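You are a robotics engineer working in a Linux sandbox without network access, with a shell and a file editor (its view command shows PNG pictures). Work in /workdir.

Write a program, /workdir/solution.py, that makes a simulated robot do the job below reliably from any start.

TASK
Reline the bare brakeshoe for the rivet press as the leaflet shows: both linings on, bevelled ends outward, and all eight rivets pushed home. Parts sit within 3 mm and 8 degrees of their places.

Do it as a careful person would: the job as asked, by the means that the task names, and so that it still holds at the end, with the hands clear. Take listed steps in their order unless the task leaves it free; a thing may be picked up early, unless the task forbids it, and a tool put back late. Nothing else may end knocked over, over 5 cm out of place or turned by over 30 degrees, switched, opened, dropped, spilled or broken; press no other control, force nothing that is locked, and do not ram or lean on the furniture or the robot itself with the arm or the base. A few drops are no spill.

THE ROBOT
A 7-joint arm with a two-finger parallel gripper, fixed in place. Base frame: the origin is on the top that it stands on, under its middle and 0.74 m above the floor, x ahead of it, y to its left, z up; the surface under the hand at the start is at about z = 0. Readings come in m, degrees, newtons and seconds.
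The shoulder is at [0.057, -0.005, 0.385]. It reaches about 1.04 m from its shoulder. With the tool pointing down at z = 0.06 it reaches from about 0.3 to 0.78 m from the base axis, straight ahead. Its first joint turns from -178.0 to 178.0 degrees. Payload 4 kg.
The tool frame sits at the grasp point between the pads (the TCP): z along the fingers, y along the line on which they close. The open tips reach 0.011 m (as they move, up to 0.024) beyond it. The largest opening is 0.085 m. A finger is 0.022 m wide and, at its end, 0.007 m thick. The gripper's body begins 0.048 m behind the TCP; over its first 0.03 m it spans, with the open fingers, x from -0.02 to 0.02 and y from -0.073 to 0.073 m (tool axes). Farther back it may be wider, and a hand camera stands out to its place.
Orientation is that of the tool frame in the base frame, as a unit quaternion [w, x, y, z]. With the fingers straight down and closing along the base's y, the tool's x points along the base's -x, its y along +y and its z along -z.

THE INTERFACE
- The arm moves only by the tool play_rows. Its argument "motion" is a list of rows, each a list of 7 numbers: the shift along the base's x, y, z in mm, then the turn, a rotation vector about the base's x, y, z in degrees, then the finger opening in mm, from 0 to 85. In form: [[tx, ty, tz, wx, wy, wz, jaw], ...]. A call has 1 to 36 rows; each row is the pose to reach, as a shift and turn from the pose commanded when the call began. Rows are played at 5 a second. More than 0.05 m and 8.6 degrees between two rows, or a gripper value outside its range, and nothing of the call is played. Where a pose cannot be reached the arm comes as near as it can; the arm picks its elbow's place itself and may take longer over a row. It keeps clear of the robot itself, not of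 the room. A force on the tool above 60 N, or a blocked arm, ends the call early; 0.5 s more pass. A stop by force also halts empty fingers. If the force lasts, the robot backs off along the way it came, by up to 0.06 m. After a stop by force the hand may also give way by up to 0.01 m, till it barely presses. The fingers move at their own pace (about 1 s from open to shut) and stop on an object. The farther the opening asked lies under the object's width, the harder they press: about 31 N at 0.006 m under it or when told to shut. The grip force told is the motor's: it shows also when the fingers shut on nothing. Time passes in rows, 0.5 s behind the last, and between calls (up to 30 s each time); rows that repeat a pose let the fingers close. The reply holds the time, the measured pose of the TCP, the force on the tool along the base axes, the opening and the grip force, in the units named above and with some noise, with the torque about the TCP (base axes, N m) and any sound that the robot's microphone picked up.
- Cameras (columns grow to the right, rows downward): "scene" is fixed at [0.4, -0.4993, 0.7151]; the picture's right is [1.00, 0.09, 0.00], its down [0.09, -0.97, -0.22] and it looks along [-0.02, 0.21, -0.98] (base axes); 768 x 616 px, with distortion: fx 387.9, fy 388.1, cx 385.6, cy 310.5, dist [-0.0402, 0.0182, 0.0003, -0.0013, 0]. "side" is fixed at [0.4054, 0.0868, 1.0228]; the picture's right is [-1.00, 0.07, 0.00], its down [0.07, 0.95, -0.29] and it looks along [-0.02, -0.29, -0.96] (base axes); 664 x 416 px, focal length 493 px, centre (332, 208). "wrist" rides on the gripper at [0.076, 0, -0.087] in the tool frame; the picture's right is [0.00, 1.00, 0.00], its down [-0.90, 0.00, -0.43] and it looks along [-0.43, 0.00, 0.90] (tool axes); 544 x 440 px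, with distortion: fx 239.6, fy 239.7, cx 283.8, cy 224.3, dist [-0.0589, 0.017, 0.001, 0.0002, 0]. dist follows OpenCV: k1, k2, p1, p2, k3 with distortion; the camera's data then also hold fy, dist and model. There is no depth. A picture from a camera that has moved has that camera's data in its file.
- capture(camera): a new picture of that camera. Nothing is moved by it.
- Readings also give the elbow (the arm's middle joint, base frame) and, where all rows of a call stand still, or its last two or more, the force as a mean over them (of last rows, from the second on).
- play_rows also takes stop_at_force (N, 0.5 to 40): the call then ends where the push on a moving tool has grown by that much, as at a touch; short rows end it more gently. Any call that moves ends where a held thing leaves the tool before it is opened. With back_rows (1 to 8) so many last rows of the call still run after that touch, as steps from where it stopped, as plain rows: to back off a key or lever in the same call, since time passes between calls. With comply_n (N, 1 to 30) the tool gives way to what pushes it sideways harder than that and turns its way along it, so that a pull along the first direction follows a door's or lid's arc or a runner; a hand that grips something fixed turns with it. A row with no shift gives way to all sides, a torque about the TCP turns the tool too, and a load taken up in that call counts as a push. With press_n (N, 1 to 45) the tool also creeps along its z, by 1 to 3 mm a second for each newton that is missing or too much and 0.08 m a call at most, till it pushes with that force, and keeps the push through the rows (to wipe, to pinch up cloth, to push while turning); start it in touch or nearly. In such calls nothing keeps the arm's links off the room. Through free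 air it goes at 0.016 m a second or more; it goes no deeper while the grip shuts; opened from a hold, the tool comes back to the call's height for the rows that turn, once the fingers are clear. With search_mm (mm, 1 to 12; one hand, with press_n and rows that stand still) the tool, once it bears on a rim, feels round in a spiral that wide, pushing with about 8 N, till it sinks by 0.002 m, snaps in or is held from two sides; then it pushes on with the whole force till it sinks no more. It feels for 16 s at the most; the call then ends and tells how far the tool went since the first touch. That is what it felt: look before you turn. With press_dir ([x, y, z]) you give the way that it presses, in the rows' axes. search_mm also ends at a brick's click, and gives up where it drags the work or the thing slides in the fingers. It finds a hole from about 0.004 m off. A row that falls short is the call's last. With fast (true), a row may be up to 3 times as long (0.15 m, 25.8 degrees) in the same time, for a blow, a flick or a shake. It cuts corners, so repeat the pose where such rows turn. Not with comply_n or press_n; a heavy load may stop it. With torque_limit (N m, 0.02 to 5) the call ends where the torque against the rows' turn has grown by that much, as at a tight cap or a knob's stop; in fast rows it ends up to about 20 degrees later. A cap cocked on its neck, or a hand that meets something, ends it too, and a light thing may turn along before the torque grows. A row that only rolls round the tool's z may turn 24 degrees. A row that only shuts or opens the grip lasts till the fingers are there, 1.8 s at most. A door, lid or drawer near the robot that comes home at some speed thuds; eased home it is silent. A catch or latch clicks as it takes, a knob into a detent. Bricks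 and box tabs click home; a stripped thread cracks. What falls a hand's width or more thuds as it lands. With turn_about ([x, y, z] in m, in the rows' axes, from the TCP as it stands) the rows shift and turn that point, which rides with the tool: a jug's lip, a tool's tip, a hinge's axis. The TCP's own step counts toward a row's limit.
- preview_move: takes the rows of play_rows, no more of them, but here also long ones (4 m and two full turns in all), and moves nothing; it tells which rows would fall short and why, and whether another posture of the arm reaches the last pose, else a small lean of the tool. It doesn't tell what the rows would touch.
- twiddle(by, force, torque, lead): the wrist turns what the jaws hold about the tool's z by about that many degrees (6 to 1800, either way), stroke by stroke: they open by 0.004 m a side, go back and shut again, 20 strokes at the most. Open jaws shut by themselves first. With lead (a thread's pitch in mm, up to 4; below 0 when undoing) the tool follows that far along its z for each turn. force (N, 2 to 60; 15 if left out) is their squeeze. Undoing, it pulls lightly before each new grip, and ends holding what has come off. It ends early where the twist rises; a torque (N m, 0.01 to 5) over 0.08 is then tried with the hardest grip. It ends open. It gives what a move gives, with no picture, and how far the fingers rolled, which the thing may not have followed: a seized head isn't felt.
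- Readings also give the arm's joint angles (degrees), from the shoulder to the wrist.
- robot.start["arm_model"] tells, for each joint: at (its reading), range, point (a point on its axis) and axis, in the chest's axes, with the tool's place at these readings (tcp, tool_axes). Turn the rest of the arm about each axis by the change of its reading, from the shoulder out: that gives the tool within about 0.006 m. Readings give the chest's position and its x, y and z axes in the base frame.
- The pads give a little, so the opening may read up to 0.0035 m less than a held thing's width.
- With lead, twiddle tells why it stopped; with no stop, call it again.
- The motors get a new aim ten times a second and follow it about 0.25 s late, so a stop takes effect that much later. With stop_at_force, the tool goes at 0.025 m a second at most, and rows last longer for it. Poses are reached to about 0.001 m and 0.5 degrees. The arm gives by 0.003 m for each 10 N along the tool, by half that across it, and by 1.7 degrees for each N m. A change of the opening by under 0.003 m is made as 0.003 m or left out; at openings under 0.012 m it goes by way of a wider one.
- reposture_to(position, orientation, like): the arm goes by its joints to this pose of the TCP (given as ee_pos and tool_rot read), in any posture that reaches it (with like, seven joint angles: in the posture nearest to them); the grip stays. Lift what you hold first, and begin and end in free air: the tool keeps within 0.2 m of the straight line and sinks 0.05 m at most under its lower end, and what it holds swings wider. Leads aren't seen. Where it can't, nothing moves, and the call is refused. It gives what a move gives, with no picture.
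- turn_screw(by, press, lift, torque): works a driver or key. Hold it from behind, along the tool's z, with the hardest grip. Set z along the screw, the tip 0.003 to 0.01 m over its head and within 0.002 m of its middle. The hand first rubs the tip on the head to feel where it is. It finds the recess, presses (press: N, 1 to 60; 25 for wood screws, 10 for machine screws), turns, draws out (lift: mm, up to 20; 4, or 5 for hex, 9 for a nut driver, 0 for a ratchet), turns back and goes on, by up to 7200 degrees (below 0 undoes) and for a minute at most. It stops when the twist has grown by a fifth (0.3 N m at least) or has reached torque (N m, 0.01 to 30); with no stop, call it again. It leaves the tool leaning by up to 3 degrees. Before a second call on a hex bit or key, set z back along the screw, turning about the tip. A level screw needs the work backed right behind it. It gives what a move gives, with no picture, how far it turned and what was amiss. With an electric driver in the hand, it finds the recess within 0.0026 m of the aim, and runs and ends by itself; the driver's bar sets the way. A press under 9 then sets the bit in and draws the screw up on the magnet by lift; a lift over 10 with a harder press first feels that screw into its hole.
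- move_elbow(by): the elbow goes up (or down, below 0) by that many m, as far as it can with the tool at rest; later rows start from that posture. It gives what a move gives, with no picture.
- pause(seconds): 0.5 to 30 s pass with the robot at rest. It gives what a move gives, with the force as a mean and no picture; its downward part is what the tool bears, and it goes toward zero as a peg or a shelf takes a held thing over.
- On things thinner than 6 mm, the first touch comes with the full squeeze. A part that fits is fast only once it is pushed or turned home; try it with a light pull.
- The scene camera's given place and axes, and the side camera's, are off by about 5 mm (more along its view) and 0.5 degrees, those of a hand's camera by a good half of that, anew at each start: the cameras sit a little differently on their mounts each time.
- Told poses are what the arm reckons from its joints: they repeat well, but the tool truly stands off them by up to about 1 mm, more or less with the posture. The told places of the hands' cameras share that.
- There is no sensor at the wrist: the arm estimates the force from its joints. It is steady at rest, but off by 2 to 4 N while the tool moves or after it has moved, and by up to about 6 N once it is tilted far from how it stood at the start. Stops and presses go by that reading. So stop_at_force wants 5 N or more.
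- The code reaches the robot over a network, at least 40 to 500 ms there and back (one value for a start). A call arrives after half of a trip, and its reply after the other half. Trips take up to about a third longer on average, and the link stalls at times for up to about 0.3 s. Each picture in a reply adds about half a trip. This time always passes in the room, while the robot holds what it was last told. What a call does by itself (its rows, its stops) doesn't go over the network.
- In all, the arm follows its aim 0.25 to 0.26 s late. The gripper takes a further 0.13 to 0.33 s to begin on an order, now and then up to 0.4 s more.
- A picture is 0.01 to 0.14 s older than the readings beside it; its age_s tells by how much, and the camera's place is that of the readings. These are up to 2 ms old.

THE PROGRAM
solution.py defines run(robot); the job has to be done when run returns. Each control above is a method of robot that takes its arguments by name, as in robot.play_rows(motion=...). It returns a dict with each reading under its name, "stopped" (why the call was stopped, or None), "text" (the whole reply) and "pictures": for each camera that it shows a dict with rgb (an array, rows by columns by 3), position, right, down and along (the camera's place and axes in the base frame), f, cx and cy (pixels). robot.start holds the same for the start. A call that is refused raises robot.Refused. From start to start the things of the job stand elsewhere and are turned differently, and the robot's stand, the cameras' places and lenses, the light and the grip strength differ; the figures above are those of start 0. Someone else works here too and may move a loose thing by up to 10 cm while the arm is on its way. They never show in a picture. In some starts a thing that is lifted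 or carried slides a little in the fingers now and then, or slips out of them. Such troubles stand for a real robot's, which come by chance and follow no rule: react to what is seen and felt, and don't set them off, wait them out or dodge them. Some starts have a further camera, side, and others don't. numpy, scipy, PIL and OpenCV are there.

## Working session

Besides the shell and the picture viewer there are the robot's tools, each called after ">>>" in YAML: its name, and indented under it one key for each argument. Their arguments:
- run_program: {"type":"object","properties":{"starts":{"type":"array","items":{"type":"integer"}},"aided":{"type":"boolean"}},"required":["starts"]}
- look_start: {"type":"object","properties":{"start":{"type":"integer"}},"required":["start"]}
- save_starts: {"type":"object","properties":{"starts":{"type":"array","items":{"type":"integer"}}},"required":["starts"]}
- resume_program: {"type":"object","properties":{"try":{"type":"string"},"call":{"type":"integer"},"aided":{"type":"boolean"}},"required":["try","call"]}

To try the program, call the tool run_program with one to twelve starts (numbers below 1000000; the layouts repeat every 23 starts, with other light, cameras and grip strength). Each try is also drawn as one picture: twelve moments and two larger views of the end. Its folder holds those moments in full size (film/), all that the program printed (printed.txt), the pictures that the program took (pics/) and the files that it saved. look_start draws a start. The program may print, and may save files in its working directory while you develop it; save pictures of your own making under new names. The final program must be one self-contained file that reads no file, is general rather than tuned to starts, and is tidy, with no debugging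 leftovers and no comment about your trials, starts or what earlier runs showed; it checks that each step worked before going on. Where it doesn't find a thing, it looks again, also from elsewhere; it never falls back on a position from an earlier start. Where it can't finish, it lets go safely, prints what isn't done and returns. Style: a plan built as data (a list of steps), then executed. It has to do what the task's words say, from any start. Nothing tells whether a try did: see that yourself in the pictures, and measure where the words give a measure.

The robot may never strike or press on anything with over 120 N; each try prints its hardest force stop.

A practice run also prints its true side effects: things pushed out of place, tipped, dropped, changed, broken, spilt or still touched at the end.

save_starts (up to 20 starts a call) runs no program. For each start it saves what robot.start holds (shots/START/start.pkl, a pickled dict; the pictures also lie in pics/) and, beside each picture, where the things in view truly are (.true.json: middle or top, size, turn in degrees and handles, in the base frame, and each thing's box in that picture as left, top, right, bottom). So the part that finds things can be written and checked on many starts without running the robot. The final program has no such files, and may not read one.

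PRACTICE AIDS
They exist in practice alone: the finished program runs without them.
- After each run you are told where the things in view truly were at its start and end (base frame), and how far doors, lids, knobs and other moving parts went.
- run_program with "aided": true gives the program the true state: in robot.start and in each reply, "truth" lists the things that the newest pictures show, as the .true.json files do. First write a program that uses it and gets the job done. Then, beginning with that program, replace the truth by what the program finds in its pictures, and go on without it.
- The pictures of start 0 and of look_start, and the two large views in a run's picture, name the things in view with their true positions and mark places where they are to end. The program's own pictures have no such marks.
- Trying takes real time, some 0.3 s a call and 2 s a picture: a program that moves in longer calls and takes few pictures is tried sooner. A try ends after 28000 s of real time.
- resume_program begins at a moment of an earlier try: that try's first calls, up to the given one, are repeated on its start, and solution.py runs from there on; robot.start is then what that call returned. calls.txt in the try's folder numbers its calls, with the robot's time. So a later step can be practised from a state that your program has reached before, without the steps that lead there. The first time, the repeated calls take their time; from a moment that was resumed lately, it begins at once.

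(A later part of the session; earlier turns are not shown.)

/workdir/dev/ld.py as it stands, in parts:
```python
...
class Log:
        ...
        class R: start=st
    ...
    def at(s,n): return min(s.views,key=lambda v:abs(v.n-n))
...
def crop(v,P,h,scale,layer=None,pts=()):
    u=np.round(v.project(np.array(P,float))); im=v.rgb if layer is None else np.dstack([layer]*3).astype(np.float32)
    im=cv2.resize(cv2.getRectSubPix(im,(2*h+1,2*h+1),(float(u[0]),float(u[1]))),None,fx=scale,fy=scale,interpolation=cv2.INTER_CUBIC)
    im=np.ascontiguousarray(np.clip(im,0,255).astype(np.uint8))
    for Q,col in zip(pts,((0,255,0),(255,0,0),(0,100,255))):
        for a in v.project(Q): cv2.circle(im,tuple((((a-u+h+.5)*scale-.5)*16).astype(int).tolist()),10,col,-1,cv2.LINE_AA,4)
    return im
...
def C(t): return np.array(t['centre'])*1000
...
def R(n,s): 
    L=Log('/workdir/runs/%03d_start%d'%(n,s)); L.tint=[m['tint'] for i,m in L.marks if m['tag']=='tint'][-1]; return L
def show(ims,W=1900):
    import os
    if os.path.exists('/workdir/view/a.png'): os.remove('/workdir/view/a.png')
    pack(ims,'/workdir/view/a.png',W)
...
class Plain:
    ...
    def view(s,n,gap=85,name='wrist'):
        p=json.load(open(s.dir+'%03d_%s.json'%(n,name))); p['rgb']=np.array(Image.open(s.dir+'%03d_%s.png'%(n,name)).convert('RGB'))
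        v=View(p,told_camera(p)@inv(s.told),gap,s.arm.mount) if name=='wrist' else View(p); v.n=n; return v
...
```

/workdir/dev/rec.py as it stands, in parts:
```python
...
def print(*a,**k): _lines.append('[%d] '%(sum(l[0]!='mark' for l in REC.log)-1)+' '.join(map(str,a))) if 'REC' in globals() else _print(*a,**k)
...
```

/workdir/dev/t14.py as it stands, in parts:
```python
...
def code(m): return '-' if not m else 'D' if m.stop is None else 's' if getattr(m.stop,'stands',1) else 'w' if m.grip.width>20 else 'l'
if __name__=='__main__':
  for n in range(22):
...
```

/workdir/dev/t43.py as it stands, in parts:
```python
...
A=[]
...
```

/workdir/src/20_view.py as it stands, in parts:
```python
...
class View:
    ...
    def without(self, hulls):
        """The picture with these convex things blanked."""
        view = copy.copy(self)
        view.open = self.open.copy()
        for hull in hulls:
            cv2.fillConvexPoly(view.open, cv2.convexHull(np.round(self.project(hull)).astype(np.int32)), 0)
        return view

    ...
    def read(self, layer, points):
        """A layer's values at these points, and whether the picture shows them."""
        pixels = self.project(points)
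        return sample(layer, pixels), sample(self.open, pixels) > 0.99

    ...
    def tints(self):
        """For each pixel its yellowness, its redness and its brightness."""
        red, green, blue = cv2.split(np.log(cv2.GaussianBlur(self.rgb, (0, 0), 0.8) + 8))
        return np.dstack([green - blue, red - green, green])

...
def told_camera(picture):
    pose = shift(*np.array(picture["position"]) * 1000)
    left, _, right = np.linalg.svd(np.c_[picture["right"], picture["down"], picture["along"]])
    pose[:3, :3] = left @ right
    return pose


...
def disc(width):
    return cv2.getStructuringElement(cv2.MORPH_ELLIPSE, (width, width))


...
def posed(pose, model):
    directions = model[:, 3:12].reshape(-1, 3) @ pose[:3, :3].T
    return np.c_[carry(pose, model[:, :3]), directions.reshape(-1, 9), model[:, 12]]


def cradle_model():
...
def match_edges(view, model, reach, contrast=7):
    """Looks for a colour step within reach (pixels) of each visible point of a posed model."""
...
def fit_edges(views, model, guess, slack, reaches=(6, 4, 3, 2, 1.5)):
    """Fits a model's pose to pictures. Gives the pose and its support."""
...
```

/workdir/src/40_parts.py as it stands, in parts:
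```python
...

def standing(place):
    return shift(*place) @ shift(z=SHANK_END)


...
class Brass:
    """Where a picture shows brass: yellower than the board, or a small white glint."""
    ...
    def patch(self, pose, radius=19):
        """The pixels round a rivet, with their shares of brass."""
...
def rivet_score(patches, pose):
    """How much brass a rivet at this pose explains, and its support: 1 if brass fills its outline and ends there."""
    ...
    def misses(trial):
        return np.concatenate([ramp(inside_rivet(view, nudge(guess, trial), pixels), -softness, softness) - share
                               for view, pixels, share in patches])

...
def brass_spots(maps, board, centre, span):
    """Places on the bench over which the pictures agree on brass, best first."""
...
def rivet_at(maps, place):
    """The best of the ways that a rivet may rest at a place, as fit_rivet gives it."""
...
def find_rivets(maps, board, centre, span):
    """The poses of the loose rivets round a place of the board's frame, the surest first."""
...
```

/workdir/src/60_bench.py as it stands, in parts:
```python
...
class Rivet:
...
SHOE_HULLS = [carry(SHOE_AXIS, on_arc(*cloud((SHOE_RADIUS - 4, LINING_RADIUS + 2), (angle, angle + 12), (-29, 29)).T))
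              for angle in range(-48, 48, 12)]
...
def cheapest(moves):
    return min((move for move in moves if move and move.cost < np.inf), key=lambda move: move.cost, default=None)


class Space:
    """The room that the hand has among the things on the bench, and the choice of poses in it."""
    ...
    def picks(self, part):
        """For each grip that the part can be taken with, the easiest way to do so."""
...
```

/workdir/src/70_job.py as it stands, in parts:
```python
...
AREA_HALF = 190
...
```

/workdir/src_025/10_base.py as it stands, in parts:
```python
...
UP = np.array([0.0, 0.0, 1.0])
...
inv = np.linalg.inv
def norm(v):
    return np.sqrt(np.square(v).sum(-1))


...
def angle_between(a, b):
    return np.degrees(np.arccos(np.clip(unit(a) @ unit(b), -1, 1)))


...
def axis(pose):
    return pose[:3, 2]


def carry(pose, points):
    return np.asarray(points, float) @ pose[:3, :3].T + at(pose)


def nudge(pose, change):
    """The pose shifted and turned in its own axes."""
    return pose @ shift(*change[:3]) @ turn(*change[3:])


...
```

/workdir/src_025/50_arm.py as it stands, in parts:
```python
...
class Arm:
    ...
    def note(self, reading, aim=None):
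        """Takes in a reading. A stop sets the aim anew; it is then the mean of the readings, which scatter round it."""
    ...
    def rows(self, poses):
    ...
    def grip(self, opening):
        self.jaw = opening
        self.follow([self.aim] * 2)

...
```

```bash
cd /workdir && cat dev/t43.py; cat dev/sub.py; cat > dev/t44.py <<'E'
exec(open('/workdir/dev/ld.py').read())
for s in (5021,5010,100):
    L=R(33,s); cs=[c for c in L.log if c[0]!='mark']; A=L.arm; T=[];K=[];J=[]
    for nm,kw,r in cs:
        if 'ee_pos' in r: A.note(r)
        if nm=='capture' and kw['camera']=='wrist':
            T.append(A.tool); K.append(told_camera(r['pictures']['wrist'])); J.append(A.joints)
            if len(T)==1: print(list(r.keys()))
    T=np.array(T);K=np.array(K)
    d=(K[:,:3,3]-T[:,:3,3]).ravel()
    for name,X in (('mount',T[:,:3,:3].reshape(-1,3)),('mount+base',np.c_[T[:,:3,:3].reshape(-1,3),np.tile(np.eye(3),(len(T),1))])):
        c=np.linalg.lstsq(X,d,rcond=None)[0]; e=(d-X@c).reshape(-1,3); print(s,name,c,'res',np.percentile(norm(e),[50,90,100]))
E
OMP_NUM_THREADS=1 python dev/t44.py
```

```text
exec(open('/workdir/dev/ld.py').read())
A=[]
for d in sorted(glob.glob('runs/033_*')+glob.glob('runs/025_*')):
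    log=pickle.load(open(d+'/log.pkl','rb')); cs=[c for c in log if c[0]!='mark']
    class Rb: start=cs[0][2]
    arm=Arm(Rb)
    for n,(nm,kw,r) in enumerate(cs):
        if nm=='capture':
            if kw['camera']!='wrist': continue
            p=r['pictures']['wrist']; e=inv(arm.tool@arm.mount)@told_camera(p); A.append((norm(at(e)),norm(turn_of(e))))
            if A[-1][0]>0.9 or A[-1][1]>.35 or (n==100 and '5021' in d): print(d,n,at(e),turn_of(e),p['age_s'],np.round(arm.joints),[k for k in r if k not in('pictures','truth','text')])
        elif 'ee_pos' in r: arm.note(r)
print(len(A),np.percentile(A,(50,90,99,100),axis=0))
L=R(33,5021); cs=[c for c in L.log if c[0]!='mark']; print(cs[99][2]['text'],cs[101][2]['tool_rot'],cs[96][2].get('t'),cs[96][2].get('joint angles'))
def sub(f,a,b):
    import glob; f=glob.glob('/workdir/src/%s*'%f)[0]
    s=open(f).read(); assert s.count(a)==1,(f,a,s.count(a)); open(f,'w').write(s.replace(a,b))
['stopped', 'text', 'taken', 'truth', 'pictures']
5021 mount [ 76.48  -0.1  -86.62] res [1.07 1.31 1.49]
5021 mount+base [ 76.36  -0.   -86.7   -0.91   0.54  -0.07] res [0.29 0.42 0.55]
['stopped', 'text', 'taken', 'truth', 'pictures']
5010 mount [ 76.48  -0.2  -86.63] res [0.96 1.22 1.49]
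5010 mount+base [ 76.31  -0.01 -86.6   -0.5    0.82   0.02] res [0.28 0.45 0.82]
['stopped', 'text', 'taken', 'truth', 'pictures']
100 mount [ 76.56  -0.13 -86.56] res [0.91 1.21 1.33]
100 mount+base [ 76.33  -0.   -86.54  -0.51   0.75   0.03] res [0.29 0.47 0.64]
```

```bash
cd /workdir && cat > dev/t45.py <<'E'
exec(open('/workdir/dev/ld.py').read())
from scipy.optimize import least_squares
for run,s in ((33,5021),(33,5010),(33,100),(33,5053)):
    L=R(run,s); cs=[c for c in L.log if c[0]!='mark']; rows=[]
    for v in L.views:
        if v.tool is None or v.gap<80: continue
        told=told_camera(cs[v.n][2]['pictures']['wrist'])
        model=cradle_model()
        p,sup=fit_edges([v],model,L.board,(4,4,4,.01,.01,.01),(6,4,3,2,1.5))
        m=match_edges(v,posed(p,model),1.5)
        if sup>0.7 and len(m.rows)>25: rows.append((v,told@inv(L.arm.told_mount),m))
    for name in ('tool','told'):
        def res(x):
            return np.concatenate([m.misses(v,carry(nudge(L.board,np.r_[x[:3],0,0,x[3]]),model[:,:3]),(v.tool if name=='tool' else t)@nudge(L.arm.mount,x[4:])) for v,t,m in rows])
        r=least_squares(res,np.zeros(10),loss='soft_l1')
        print(s,len(rows),name,r.x,'rms px',np.sqrt((r.fun**2).mean()).round(3))
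E
OMP_NUM_THREADS=1 python dev/t45.py
```

```text
5021 43 tool [ 0.04  0.13 -1.09  0.   -0.55 -1.4   1.03 -0.16  0.1   0.03] rms px 0.903
5021 43 told [-0.36 -0.54 -1.24  0.01  0.17 -2.41  1.03 -0.24  0.01  0.04] rms px 0.843
5010 103 tool [-0.1   0.02 -1.01  0.03 -0.16 -0.39  0.98 -0.01  0.    0.02] rms px 0.724
5010 103 told [-0.95 -0.44 -0.97  0.05  0.54 -1.1   0.71 -0.02  0.03  0.06] rms px 0.705
100 64 tool [ 0.05  0.11 -1.11  0.07 -0.22 -0.12  1.    0.06  0.07 -0.02] rms px 0.748
100 64 told [-1.03 -0.73 -0.99  0.11  0.47 -0.82  0.32  0.14  0.14  0.03] rms px 0.717
5053 65 tool [-0.07  0.26  0.14  0.05 -0.03 -0.19 -0.2  -0.03 -0.01 -0.07] rms px 0.692
5053 65 told [-0.64 -0.64 -0.06  0.05  0.4  -1.29 -0.28  0.02  0.02  0.03] rms px 0.672
```

```bash
cd /workdir && cat dev/t29.py dev/t41.py; OMP_NUM_THREADS=1 python dev/t41.py 033 0 | head -70
```

```text
exec(open('/workdir/dev/t14.py').read().split("if __name__")[0])
from multiprocessing import Pool
B,g,leaf,P=layout(int(sys.argv[1])); S=Space(B,[leaf,carry(B,cloth)],[],0)
def one(a):
    x,y=a; q=np.array([x,y,0.]); k=0
    for yaw in range(10,360,90):
        r=Rivet(B@lying((x,y,floor_height(q)),yaw+x+y))
        k+=bool(S.picks(r))
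    return k
xs=range(-420,421,30); ys=[-200,-160,-125,-110,-85,-60,-35,35,60,100,150,170,195,215]
with Pool(2) as PP: res=np.array(PP.map(one,[(x,y) for y in ys for x in xs],4)).reshape(len(ys),-1)
print('leaflet',at(inv(B)@P))
for y,r in list(zip(ys,res))[::-1]: print('%5d'%y,''.join('0123.'[k] for k in r))
exec(open('/workdir/dev/ld.py').read())
import re
for d in sorted(glob.glob('runs/%s_*'%sys.argv[1]))[int(sys.argv[2]):]:
    L=Log(d); B=inv(L.board); N=[l for l in open(d+'/notes.txt').read().split('\n') if l[:1]=='[']; cs=[c for c in L.log if c[0]!='mark']; print('---',d)
    known=[]
    steps=[int(re.match(r'\[(\d+)\]',l).group(1)) for l in N if '== STEP' in l]
    for l in N:
        if 'DROPPED' in l:
            n=int(re.match(r'\[(\d+)\]',l).group(1)); e=min([s for s in steps if s>n]+[n+25])
            old=[C(t) for v in L.views if v.n<n for t in v.truth]; new={tuple(t['centre']):t for v in L.views if n<v.n<=e for t in v.truth if 'rivet' in t['name'] and min(norm(C(t)-o) for o in old)>2.5}
            print(l[:52],'->',*[(tuple(carry(B,C(t)).round().astype(int).tolist()),t['tilt']) for t in list(new.values())[-2:]])
        elif l and '>' not in l[:40] and '== STEP' not in l and 'preview_move' not in l and '!!' not in l and l[0]=='[': print('     ',l[:110])
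--- runs/033_start100
[80] DROPPED -1 0 [-69.6   3.7 202.5] -> ((-315, -14, 17), 81)
[113] DROPPED -1 1 [-128.3   13.   150.3] -> ((-188, 27, 17), 81)
[146] DROPPED -1 2 [-47.9  16.1 202.6] -> ((-43, -17, 102), 83)
[179] DROPPED -1 3 [-127.2  -17.2  150.9] -> ((-190, -20, 17), 81)
[238] DROPPED 1 0 [ 44.   15.8 185.1] -> ((212, 25, 17), 81)
[270] DROPPED 1 1 [125.6 -14.  151.4] -> ((173, -37, 17), 81)
[303] DROPPED 1 2 [ 78.9  -2.  192. ] -> ((222, 0, 17), 81)
[335] DROPPED 1 3 [125.8  15.9 151.9] -> ((148, 8, 28), 76)
      [367] push rivet 1 left: the rivet is not home
      [398] push rivet 1 left: the rivet is not home
      [428] push rivet 1 left: the rivet is not home
      [458] push rivet 1 left: the rivet is not home
      [461] Not done: push rivet 1 left, insert rivet 2 left, push rivet 2 left, insert rivet 3 left, push rivet 3 l
--- runs/033_start5010
[83] DROPPED -1 0 [-58.6  -1.7 186.4] -> ((-208, -48, 17), 81)
[117] DROPPED -1 1 [-127.8   12.6  150.2] -> ((-215, 11, 24), 180)
[150] DROPPED -1 2 [-46.7  13.  184. ] -> ((-228, 82, 17), 81)
      [177] lay lining right: the lining is not where it was
[232] DROPPED 1 0 [ 47.4  16.6 184.1] -> ((143, 56, 17), 81)
[265] DROPPED 1 1 [126.8 -13.6 151.2] -> ((177, 0, 17), 81)
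[298] DROPPED 1 2 [ 53.2   2.2 198.7] -> ((180, -52, 17), 81) ((217, 51, 17), 81)
[330] DROPPED 1 3 [125.6  15.6 151.8] -> ((190, 10, 17), 81)
      [500] insert rivet 3 left: the fingers met something beside the rivet
      [523] insert rivet 3 left: the fingers met something beside the rivet
      [1016] The shoe is relined.
--- runs/033_start5021
[83] DROPPED -1 0 [-46.4 -17.4 184.3] -> ((-259, -8, 17), 81)
      [117] lay lining left: stopped in row 17: the held thing left the tool; the commanded pose is now the measured
      [141] drop rivet 2 left: the rivet is not where it was
[167] DROPPED -1 1 [-174.4   30.   172.6] -> ((-156, 32, 22), 42)
[200] DROPPED -1 2 [-46.9  12.5 183.7] -> ((-116, 73, 17), 81)
      [225] drop rivet 4 left: the rivet is not where it was
      [317] Traceback (most recent call last):
--- runs/033_start5053
[83] DROPPED -1 0 [-46.  -17.7 184.3] -> ((-31, -13, 104), 56)
[117] DROPPED -1 1 [-127.1   12.8  151.4] -> ((-201, 14, 17), 81)
[151] DROPPED -1 2 [-45.7  12.8 184.5] -> ((-170, 13, 19), 64)
[185] DROPPED -1 3 [-163.3   -0.2  159.2] -> ((-176, -11, 17), 81) ((-205, 8, 17), 81)
[277] DROPPED 1 0 [ 66.5  31.9 185. ] -> ((21, 56, 17), 81)
[309] DROPPED 1 1 [125.9 -15.2 152. ] -> ((176, -14, 17), 81)
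[341] DROPPED 1 2 [ 44.2 -15.6 185. ] -> ((40, -13, 102), 78)
[374] DROPPED 1 3 [126.   15.1 152.5] -> ((176, 51, 17), 81)
      [404] push rivet 1 left: the arm fell short
      [435] push rivet 1 left: the arm fell short
      [489] push rivet 1 left: the arm fell short
      [519] push rivet 1 left: the arm fell short
      [522] Not done: push rivet 1 left, insert rivet 2 left, push rivet 2 left, insert rivet 3 left, push rivet 3 l
--- runs/033_start5059
[85] DROPPED -1 0 [-46.6 -17.5 183.7] -> ((-39, -9, 103), 78)
[120] DROPPED -1 1 [-128.6   12.7  150.1] -> ((-166, 15, 20), 99)
[156] DROPPED -1 2 [-81.2  23.8 200.9] -> ((-294, -13, 17), 81)
[191] DROPPED -1 3 [-158.5  -12.1  175.2] -> ((-193, -8, 17), 81)
[266] DROPPED 1 0 [ 90.4  40.  208.4] -> ((85, 40, 36), 0)
[299] DROPPED 1 1 [126.7 -12.9 151.1] -> ((121, -54, 17), 81)
[339] DROPPED 1 2 [ 46.6 -13.6 184.5] -> ((236, 13, 17), 81)
[371] DROPPED 1 3 [125.4  15.5 152. ] -> ((192, -6, 17), 81)
      [404] push rivet 1 left: the rivet is not home
      [435] push rivet 1 left: the rivet is not home
      [466] push rivet 1 left: the rivet is not home
      [498] push rivet 1 left: the rivet is not home
      [502] Not done: push rivet 1 left, insert rivet 2 left, push rivet 2 left, insert rivet 3 left, push rivet 3 l
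--- runs/033_start5087
[82] DROPPED -1 0 [-54.7   2.2 194.2] -> ((-208, 40, 17), 81)
[114] DROPPED -1 1 [-140.8   17.7  161.5] -> ((-195, -19, 17), 81)
[148] DROPPED -1 2 [-46.5  12.  184.4] -> ((-162, 28, 17), 85)
[208] DROPPED 1 0 [ 80.6  27.8 190.6] -> ((108, 80, 17), 81)
[240] DROPPED 1 1 [126.  -14.5 152. ] -> ((184, -62, 17), 81)
[273] DROPPED 1 2 [ 44.5 -15.2 184.9] -> ((31, -16, 104), 57)
[306] DROPPED 1 3 [125.9  15.7 151.5] -> ((269, 24, 17), 81)
```

```bash
cd /workdir && cat dev/t30.py dev/s.py; ls runs | awk -F_ '{print $1}' | uniq -c | tr '\n' ' '; df -h . | tail -1
```

```text
exec(open('/workdir/dev/ld.py').read())
import re
for d in sorted(glob.glob('/workdir/runs/%s_*'%sys.argv[1])):
    N=[l for l in open(d+'/notes.txt') if '>survey' in l and 'find_parts' not in l]
    if not N: continue
    L=R(int(sys.argv[1]),int(d.split('start')[1]))
    for l in N:
        n=int(re.match(r'\[(\d+)\]',l).group(1)); c=np.array(re.search(r'survey \[(.*?)\]',l).group(1).split(),float)
        if abs(c[0])>260: continue
        V=[v for v in L.views if n-14<v.n<=n and v.gap>80][-4:]
        if len(V)<2: continue
        out=[]
        for hulls in ([],[carry(L.board,h) for h in SHOE_HULLS]):
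            F=find_rivets([Brass(v.without(hulls),L.tint) for v in V],L.board,c,AREA_HALF)
            out.append(sorted(tuple(at(inv(L.board)@p).round().astype(int).tolist()) for p in F))
        same_=len(out[0])==len(out[1]) and all(norm(np.subtract(a,b))<1.8 for a,b in zip(*out))
        print(L.name,n,c,len(V),'same %d'%len(out[0]) if same_ else out,flush=True)
# summary of a run: s.py RUN
exec(open('/workdir/dev/ld.py').read())
import re
for d in sorted(glob.glob('/workdir/runs/%s_*'%sys.argv[1]),key=lambda d:int(d.split('start')[1])):
    N=open(d+'/notes.txt').read().split('\n'); tries=''; k=0; push=[]
    for l in N:
        if 'insert_rivet>touch' in l: k+=1
        if 'STEP' in l and k: tries+='%x'%k; k=0
    print('---',d.split('_')[-1],'feels',tries,'unwinds',sum('unwind' in l for l in N),'relays',sum('put_down>survey' in l for l in N),'misfit',[l.split()[2] for l in N if 'misfit' in l and float(l.split()[2])<20][:8])
    for l in N:
        if l and '>' not in l[:40] and '== STEP' not in l and 'preview_move' not in l and not ('!!' in l and 'left the tool' in l): print('   ',l[:150])
    L=Log(d)
    if L.truth:
        sh=L.things('brakeshoe') or [t for v in L.views for t in v.truth if 'brakeshoe' in t['name']]; TB=inv(shift(*C(sh[0])[:2])@turn(z=sh[0]['yaw'])); T=[t for v in L.views[-4:] for t in v.truth]+L.end
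        want=[carry(lining_seat(s)@b,(0,0,-14.4)) for s in (-1,1) for b in BORES]
        print('    truth: rivets',[round(float(min(norm(carry(TB,C(t))-w) for t in T if 'rivet' in t['name'])),1) for w in want],'max force',max(norm(np.array(r['force'])) for _,_,r in L.log if 'force' in r).round())
      1 003       1 004       1 005       2 006       8 007       2 008       1 009       1 010       4 011       4 012       4 013       8 014       1 015       1 016       1 017       1 018       1 019       1 020       1 021       1 022       1 023      12 024      12 025      12 026       6 033 /dev/vda        252G  6.2G   75G   8% /
```

```bash
cd /workdir && cat > dev/t46.py <<'E'
# builds the set of stray-rivet cases from the drop test
exec(open('/workdir/dev/ld.py').read())
import re
cases=[]
for d in sorted(glob.glob('runs/%s_*'%sys.argv[1])):
    L=R(int(sys.argv[1]),int(d.split('start')[1])); B=inv(L.board); N=[l for l in open(d+'/notes.txt').read().split('\n') if l[:1]=='[']
    num=lambda l:int(re.match(r'\[(\d+)\]',l).group(1))
    for i,l in enumerate(N):
        if 'DROPPED' not in l: continue
        n=num(l); side=int(l.split()[2]); rest=list(itertools.takewhile(lambda l:'== STEP' not in l,N[i+1:]))
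        sv=[l for l in rest if '>survey' in l][0]; ns=num(sv); c=np.array(re.search(r'survey \[(.*?)\]',sv).group(1).split(),float)
        e=num(rest[-1]); V=[v for v in L.views if n<v.n<=ns]; W=[v for v in L.views if ns<v.n<=e]
        old=[C(t) for v in L.views if v.n<n for t in v.truth]; new=list({tuple(t['centre']):t for v in V+W for t in v.truth if 'rivet' in t['name'] and min(norm(C(t)-o) for o in old)>2.5}.values())
        allr=list({tuple(np.round(C(t))):t for v in V[1:]+W for t in v.truth if 'rivet' in t['name']}.values())
        if new: cases.append(dict(name='%s/%d'%(L.name[9:],n),side=side,centre=c,V=V,W=W,new=new[-1],all=allr,board=L.board,tint=L.tint))
        print(L.name,n,len(V),len(W),new[-1] if len(cases)==1 else '')
pickle.dump(cases,open('/tmp/strays%s.pkl'%sys.argv[1],'wb'))
E
OMP_NUM_THREADS=1 python dev/t46.py 033 | head -3; cat > dev/t47.py <<'E'
exec(open('/workdir/dev/ld.py').read())
K=pickle.load(open('/tmp/strays033.pkl','rb')); ims=[]
for k in K:
    p=C(k['new'])
    if p[2]>60:
        for v in k['W']: ims+= [crop(v,p,36,3),crop(v,p,36,3,Brass(v,k['tint']).share*255)]
show(ims,1760)
E
OMP_NUM_THREADS=1 python dev/t47.py
```

```text
033_start100 80 4 2 {'name': 'lining rivet', 'centre': [0.252, 0.645, 0.017], 'size': [0.012, 0.012, 0.023], 'yaw': 50.0, 'tilt': 81, 'foot_top_z': [0.008, 0.026]}
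033_start100 113 4 2 
033_start100 146 4 2 
```

View /workdir/view/a.png

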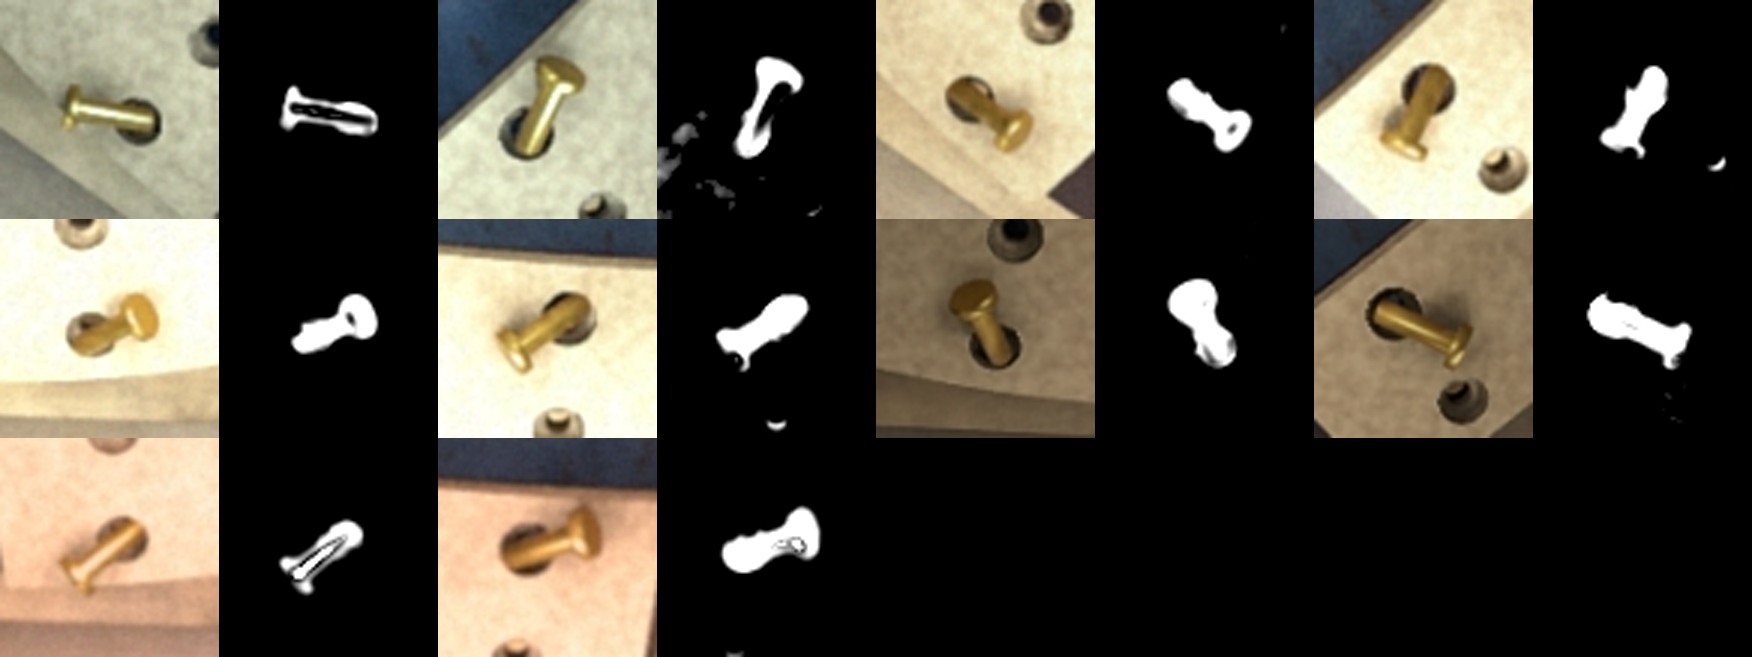

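```bash
cd /workdir && cat > dev/t48.py <<'E'
exec(open('/workdir/dev/ld.py').read())
from multiprocessing import Pool
K=pickle.load(open('/tmp/strays%s.pkl'%sys.argv[1],'rb'))
def one(i):
    k=K[i]; B=k['board']; t0=time.process_time()
    maps=[Brass(v.without(carry(B,h) for h in SHOE_HULLS),k['tint']) for v in k['V']]
    F=find_rivets(maps,B,k['centre'],AREA_HALF); dt=time.process_time()-t0; p=C(k['new']); q=carry(inv(B),p)
    mid=lambda f:carry(f,(0,0,-10))
    errs=[]
    for f in F:
        t=min(k['all'],key=lambda t:norm(C(t)-mid(f))); errs.append((norm(C(t)-mid(f)),abs(angle_between(axis(f),UP)-t['tilt'])))
    s='%-9s %-16s tilt %3d '%(k['name'],q.round().astype(int),k['new']['tilt'])
    f=min(F,key=lambda f:norm(mid(f)-p),default=None); bad=True
    if f is None or norm(mid(f)-p)>12: s+='NOT FOUND'+(' (outside)' if abs(q[:2]-k['centre']).max()>AREA_HALF else '')
    else:
        r=Rivet(f); P=Space(B,[],[],0).picks(r); m=cheapest(P)
        s+='err %s tilt %3.0f picks %d %s'%((mid(f)-p).round(1),r.tilt,len(P),m and 'w%d cost %.1f'%(m.grip.width,m.cost))
        bad=not P or abs(r.tilt-k['new']['tilt'])>7 or norm(mid(f)-p)>2.5 or m.grip.width!=12 or k['new']['tilt']!=81
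    return s,bad,errs,dt
with Pool(2) as P: res=P.map(one,range(len(K)))
for s,bad,e,dt in res:
    if bad: print(s)
E=np.array([x for r in res for x in r[2]]); print(len(E),'false',(E[:,0]>12).sum(),np.percentile(E[E[:,0]<12],(50,90,97,100),axis=0).T,'time',np.mean([r[3] for r in res]))
E
OMP_NUM_THREADS=1 python dev/t48.py 033
```

```text
100/80    [-315  -14   17] tilt  81 NOT FOUND (outside)
100/146   [-43 -17 102]    tilt  83 NOT FOUND
100/238   [212  25  17]    tilt  81 NOT FOUND
100/270   [173 -37  17]    tilt  81 NOT FOUND
100/303   [222   0  17]    tilt  81 NOT FOUND
100/335   [148   8  28]    tilt  76 NOT FOUND
5010/117  [-215   11   24] tilt 180 err [ 1.7 -0.6 -0.9] tilt 180 picks 5 w5 cost 0.5
5010/150  [-228   82   17] tilt  81 err [ 0.4 -0.2 -0.9] tilt  78 picks 12 w23 cost 8.1
5010/298  [217  51  17]    tilt  81 err [-0.8  0.6 -0.4] tilt  83 picks 24 w23 cost 8.3
5021/83   [-259   -8   17] tilt  81 NOT FOUND (outside)
5021/167  [-156   32   22] tilt  42 err [ 0.4  2.  -2. ] tilt  56 picks 14 w5 cost 3.1
5053/83   [-31 -13 104]    tilt  56 NOT FOUND
5053/151  [-170   13   19] tilt  64 err [ 0.5  1.1 -1.3] tilt  68 picks 14 w12 cost 1.8
5053/309  [176 -14  17]    tilt  81 NOT FOUND
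5053/341  [ 40 -13 102]    tilt  78 NOT FOUND
5059/85   [-39  -9 103]    tilt  78 NOT FOUND
5059/120  [-166   15   20] tilt  99 err [ 0.  -0.5 -1.6] tilt  92 picks 30 w12 cost 3.7
5059/156  [-294  -13   17] tilt  81 err [-3.2 -9.7 -5.6] tilt   1 picks 7 w12 cost 1.5
5059/266  [85 40 36]       tilt   0 err [-0.6 -0.1 -0.6] tilt   1 picks 5 w12 cost 3.6
5059/299  [121 -54  17]    tilt  81 err [-0.  -0.8 -0.5] tilt  81 picks 0 None
5059/339  [236  13  17]    tilt  81 err [-0.9 -0.6 -0.7] tilt  80 picks 24 w5 cost 8.5
5087/82   [-208   40   17] tilt  81 NOT FOUND
5087/148  [-162   28   17] tilt  85 err [-2.4 -0.1  0.7] tilt  87 picks 16 w12 cost 4.5
5087/240  [184 -62  17]    tilt  81 err [-1.6 -1.3 -0. ] tilt  83 picks 10 w23 cost 12.8
5087/273  [ 31 -16 104]    tilt  57 NOT FOUND
5087/306  [269  24  17]    tilt  81 NOT FOUND
92 false 0 [[ 1.35  2.45  7.28 11.6 ]
 [ 0.92  4.89 21.58 80.43]] time 1.30502571602439
```

```bash
cd /workdir && cat > dev/t47.py <<'E'
exec(open('/workdir/dev/ld.py').read())
K={k['name']:k for k in pickle.load(open('/tmp/strays033.pkl','rb'))}; ims=[]
for n in sys.argv[1:]:
    k=K[n]; p=C(k['new']); B=k['board']
    maps=[Brass(v.without(carry(B,h) for h in SHOE_HULLS),k['tint']) for v in k['V']]
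    for b in maps: ims+= [crop(b.view,p,36,3),crop(b.view,p,36,3,b.share*200*b.view.open+55*b.view.open)]
    S=brass_spots(maps,B,k['centre'],AREA_HALF); d=[norm((s-p)[:2]) for s in S]
    print(n,len(maps),len(S),'nearest spot',np.argmin(d) if d else None,min(d,default=None),[rivet_at(maps,S[np.argmin(d)])[1:]] if d else '')
show(ims,1760)
E
OMP_NUM_THREADS=1 python dev/t47.py 100/238 100/270 100/335 5053/309 5087/82 5087/306
```

```text
100/238 4 3 nearest spot 0 10.395526112430128 [(np.float64(96.77822078403243), np.float64(0.30364663346422044))]
100/270 4 8 nearest spot 1 7.758521500719302 [(np.float64(175.79831343019148), np.float64(0.31190213132556033))]
100/335 4 12 nearest spot 1 6.6034364379272965 [(np.float64(136.26088181449666), np.float64(0.20109502781646915))]
5053/309 4 7 nearest spot 2 8.440723480294482 [(np.float64(97.1769702499789), np.float64(0.18676170509186701))]
5087/82 4 2 nearest spot 0 10.055496177065569 [(np.float64(178.51136501510956), np.float64(0.22269747925629763))]
5087/306 4 9 nearest spot 5 7.484428025505572 [(np.float64(30.601730847900388), np.float64(0.05430753535447449))]
```

View /workdir/view/a.png

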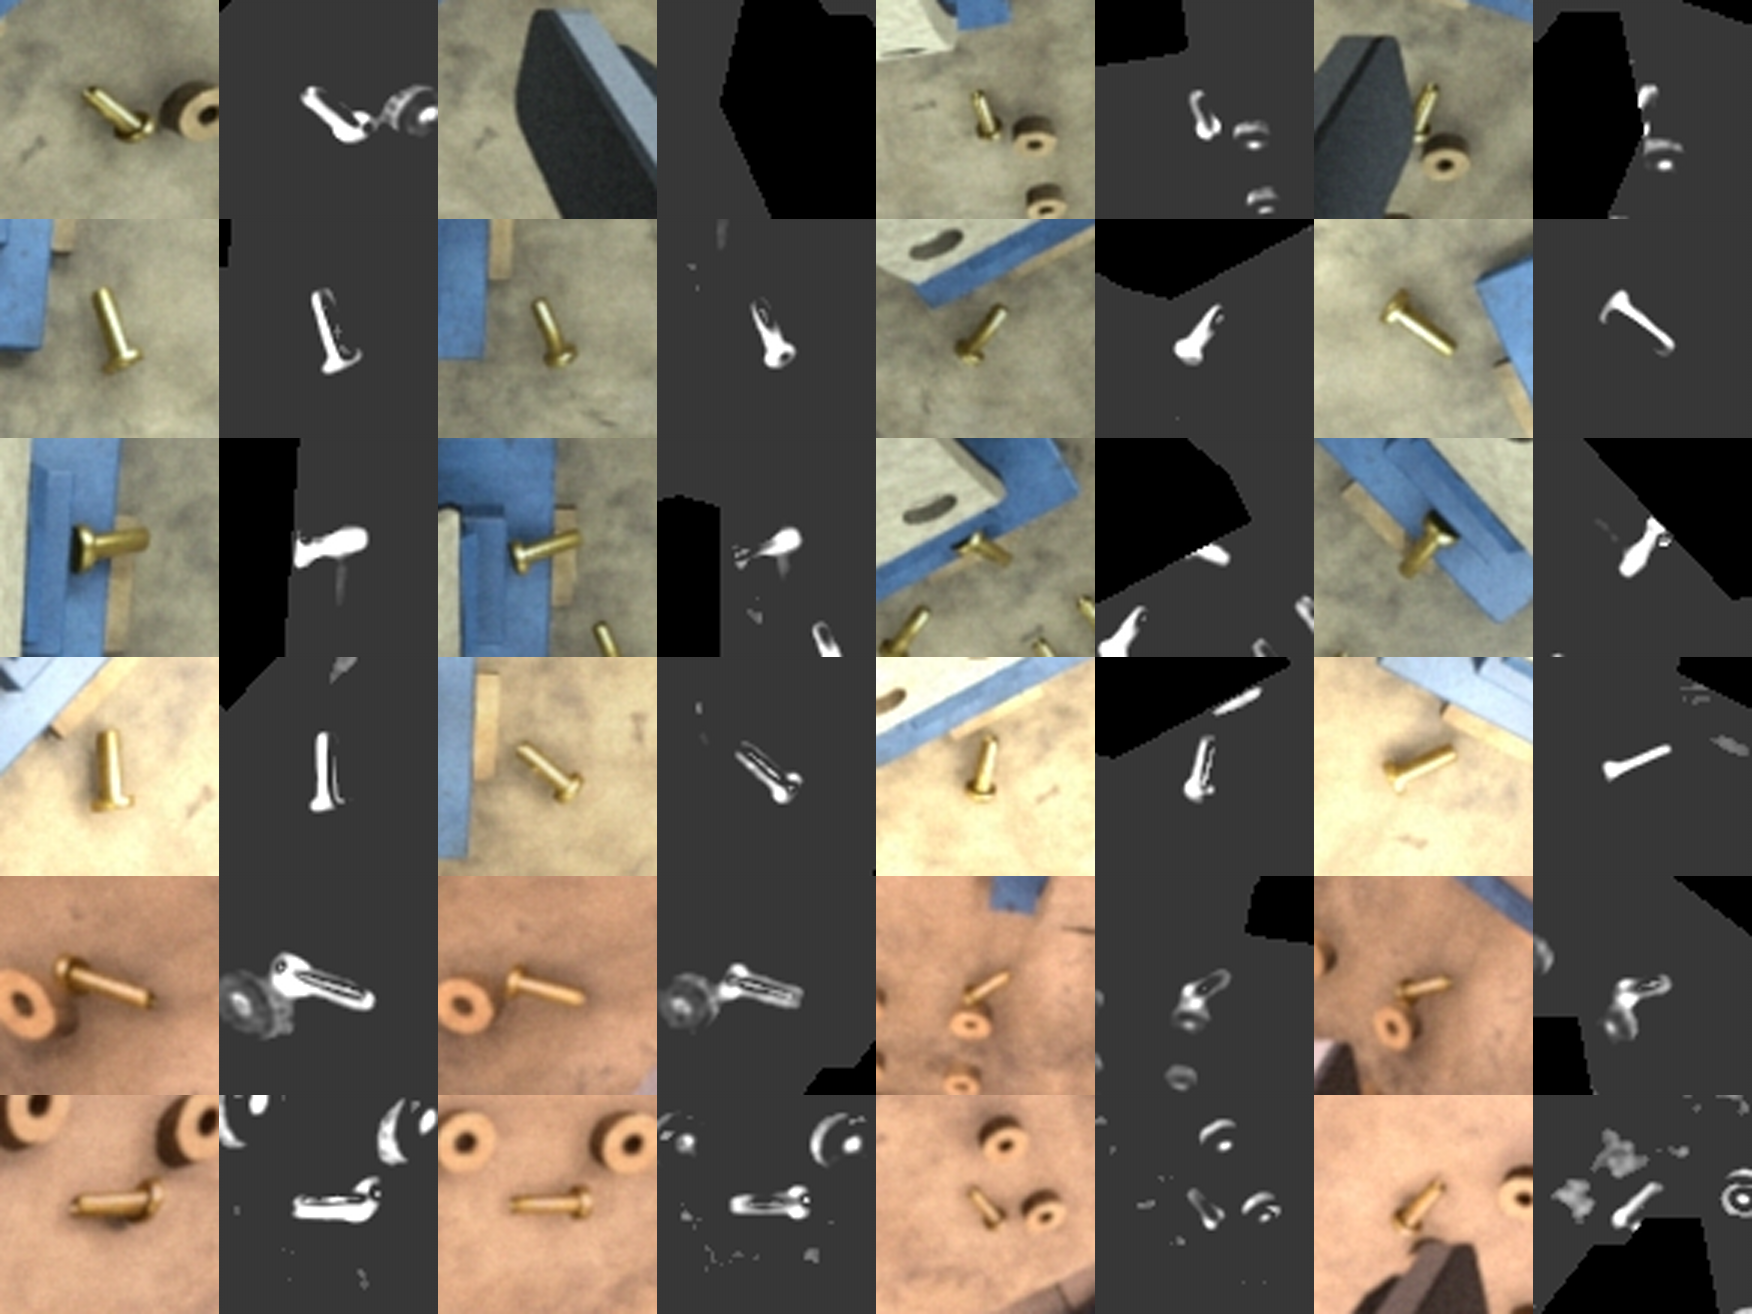

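```bash
cd /workdir && cat > dev/t49.py <<'E'
exec(open('/workdir/dev/ld.py').read())
K={k['name']:k for k in pickle.load(open('/tmp/strays033.pkl','rb'))}; ims=[]
for n,j in (('100/238',0),('100/270',0),('100/270',1),('100/335',1),('5053/309',0),('5053/309',1),('5087/82',0),('5087/82',1),('5087/306',0),('5087/306',3),('5059/156',0),('5010/150',0)):
    k=K[n]; p=C(k['new']); v=k['V'][j]; y,r,b=cv2.split(v.tints()-k['tint'])
    ims+=[crop(v,p,34,3)]+[crop(v,p,34,3,l) for l in (128+y*400,128+r*800,cv2.morphologyEx(b,cv2.MORPH_TOPHAT,disc(11))*1000)]
show(ims,1660)
E
OMP_NUM_THREADS=1 python dev/t49.py
```

```text
(no output)
```

View /workdir/view/a.png

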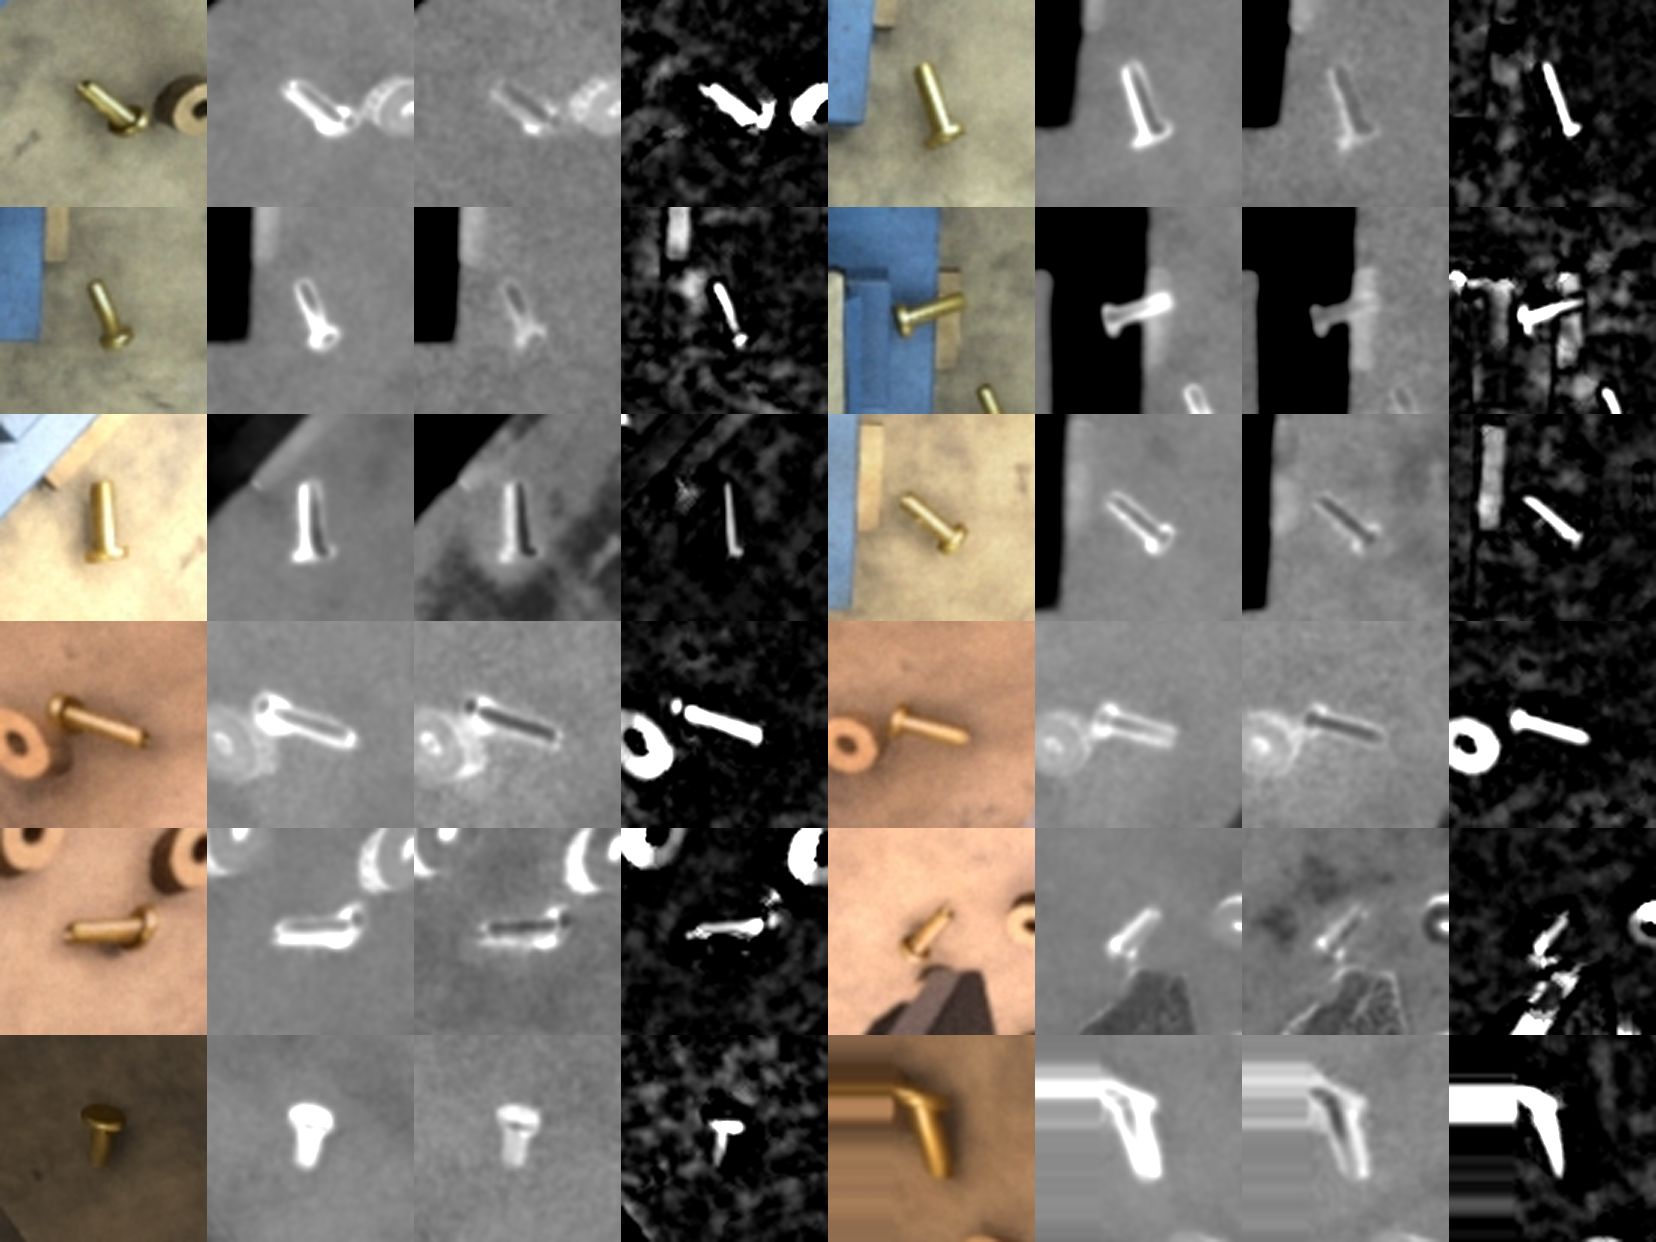

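```bash
cd /workdir && cat > dev/t50.py <<'E'
# builds the set of all surveys and close refits of some aided runs
exec(open('/workdir/dev/ld.py').read())
import re,os
os.makedirs('/tmp/sv',exist_ok=True); close=[]; cnt=0
def slim(v):
    v=copy.copy(v); v.rgb=v.rgb.astype(np.uint8); v.open=v.open.astype(np.uint8); return v
for run in map(int,sys.argv[1:]):
  for d in sorted(glob.glob('runs/%03d_*'%run)):
    L=R(run,int(d.split('start')[1])); N=[l for l in open(d+'/notes.txt').read().split('\n') if l[:1]=='[']
    num=lambda l:int(re.match(r'\[(\d+)\]',l).group(1))
    for l in N:
        if '>survey' not in l: continue
        n=num(l); c=np.array(re.search(r'survey \[(.*?)\]',l).group(1).split(),float)
        V=[v for v in L.views if n-22<v.n<=n and v.gap and v.gap>80][-4:]
        if len(V)<4: continue
        T=list({tuple(np.round(C(t)/2)):t for v in V for t in v.truth if 'rivet' in t['name']}.values())
        pickle.dump(dict(name='%s/%d'%(L.name.replace('start',''),n),centre=c,V=[slim(v) for v in V],all=T,board=L.board,tint=L.tint),open('/tmp/sv/%s_%d.pkl'%(L.name,n),'wb')); cnt+=1
    for n,m in L.marks:
        if m['tag']=='riv' and m['who']=='refit':
            v=L.at(n); T=[t for t in v.truth if 'rivet' in t['name']]
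            t=min(T,key=lambda t:norm(C(t)-carry(m['guess'],(0,0,-10))),default=None)
            close.append(dict(name='%s/%d'%(L.name.replace('start',''),n),v=slim(v),guess=m['guess'],t=t,tint=L.tint,board=L.board))
pickle.dump(close,open('/tmp/close.pkl','wb')); print(cnt,len(close))
E
OMP_NUM_THREADS=1 python dev/t50.py 24 25 33
cat > dev/t51.py <<'E'
# survey regression: t51.py [variant.py]
exec(open('/workdir/dev/ld.py').read())
for f in sys.argv[1:]: exec(open(f).read() if f.endswith('.py') else f)
from multiprocessing import Pool
def fat(v): v.rgb=v.rgb.astype(np.float32); v.open=v.open.astype(np.float32); return v
mid=lambda f:carry(f,(0,0,-10))
def one(f):
    k=pickle.load(open(f,'rb')); B=k['board']; t0=time.process_time()
    maps=[Brass(fat(v).without(carry(B,h) for h in SHOE_HULLS),k['tint']) for v in k['V']]
    F=find_rivets(maps,B,k['centre'],AREA_HALF); dt=time.process_time()-t0; rows=[]; false=[]
    for t in k['all']:
        q=carry(inv(B),C(t))
        if q[2]>50 or abs(q[:2]-k['centre']).max()>160 or any(0<norm(C(t)-C(o))<14 for o in k['all']): continue
        g=min(F,key=lambda f:norm(mid(f)-C(t)),default=None); ok=g is not None and norm(mid(g)-C(t))<12
        rows.append((k['name'],q,t['tilt'],ok,norm(mid(g)-C(t)) if ok else 99,angle_between(axis(g),UP)-t['tilt'] if ok else 0,rivet_score([b.patch(g) for b in maps],g)[1] if ok else 0))
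    for g in F:
        if all(norm(mid(g)-C(t))>12 for t in k['all']): false.append((k['name'],carry(inv(B),mid(g)).round(),round(rivet_score([b.patch(g) for b in maps],g)[1],2)))
    return rows,false,dt
if __name__=='__main__':
    with Pool(2) as P: res=P.map(one,sorted(glob.glob('/tmp/sv/*.pkl')),1)
    rows=[x for r in res for x in r[0]]
    for nm,sel in (('standing',lambda t:t<20),('other',lambda t:t>=20)):
        S=[r for r in rows if sel(r[2])]; ok=[r for r in S if r[3]]
        print(nm,len(S),'missed',len(S)-len(ok),'err',np.percentile([r[4] for r in ok],(50,90,99)),'tilt',np.percentile([abs(r[5]) for r in ok],(50,90,99)),'sup',np.percentile([r[6] for r in ok],(1,10,50)))
    print('missed',*[(r[0],r[1].round().astype(int).tolist(),r[2]) for r in rows if not r[3]][:14])
    print('off',*[(r[0],r[1].round().astype(int).tolist(),r[2],round(float(r[4]),1),round(r[5])) for r in rows if r[3] and (r[4]>4 or abs(r[5])>9)][:14])
    print('false',*[x for r in res for x in r[1]][:10],'time %.1f'%np.mean([r[2] for r in res]))
E
time OMP_NUM_THREADS=1 python dev/t51.py
```

```text
232 320
standing 319 missed 3 err [0.81 1.31 1.81] tilt [0.62 1.04 1.55] sup [0.61 0.82 0.97]
other 178 missed 14 err [1.22 2.16 5.11] tilt [ 1.42  4.93 30.93] sup [0.29 0.48 0.86]
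missed ('025_73/229', [369, 92, 12], 0) ('025_76/33', [374, 63, 5], 81) ('033_100/283', [173, -37, 17], 81) ('033_100/316', [212, 25, 17], 81) ('033_100/316', [222, 0, 17], 81) ('033_100/348', [148, 8, 28], 76) ('033_5021/317', [359, -3, 24], 0) ('033_5053/322', [176, -14, 17], 81) ('033_5053/387', [176, -14, 17], 81) ('033_5059/480', [85, 40, 36], 0) ('033_5087/1187', [74, 20, 29], 81) ('033_5087/1223', [74, 20, 29], 81) ('033_5087/1248', [275, -200, 5], 81) ('033_5087/319', [269, 24, 17], 81)
off ('024_58/45', [-371, 91, 5], 81, 1.4, 10) ('033_5021/182', [-156, 32, 22], 42, 2.8, 14) ('033_5021/214', [-156, 32, 22], 42, 6.4, -41) ('033_5021/239', [-156, 32, 22], 42, 3.9, 27) ('033_5021/253', [-156, 32, 22], 42, 4.3, 31) ('033_5021/279', [-156, 32, 22], 42, 8.3, 31) ('033_5087/1209', [74, 20, 29], 81, 4.0, 9)
false ('033_5021/292', array([-140.,   28.,   29.]), np.float64(0.85)) time 1.2
real	2m20.889s
user	4m35.505s
sys	0m1.771s
```

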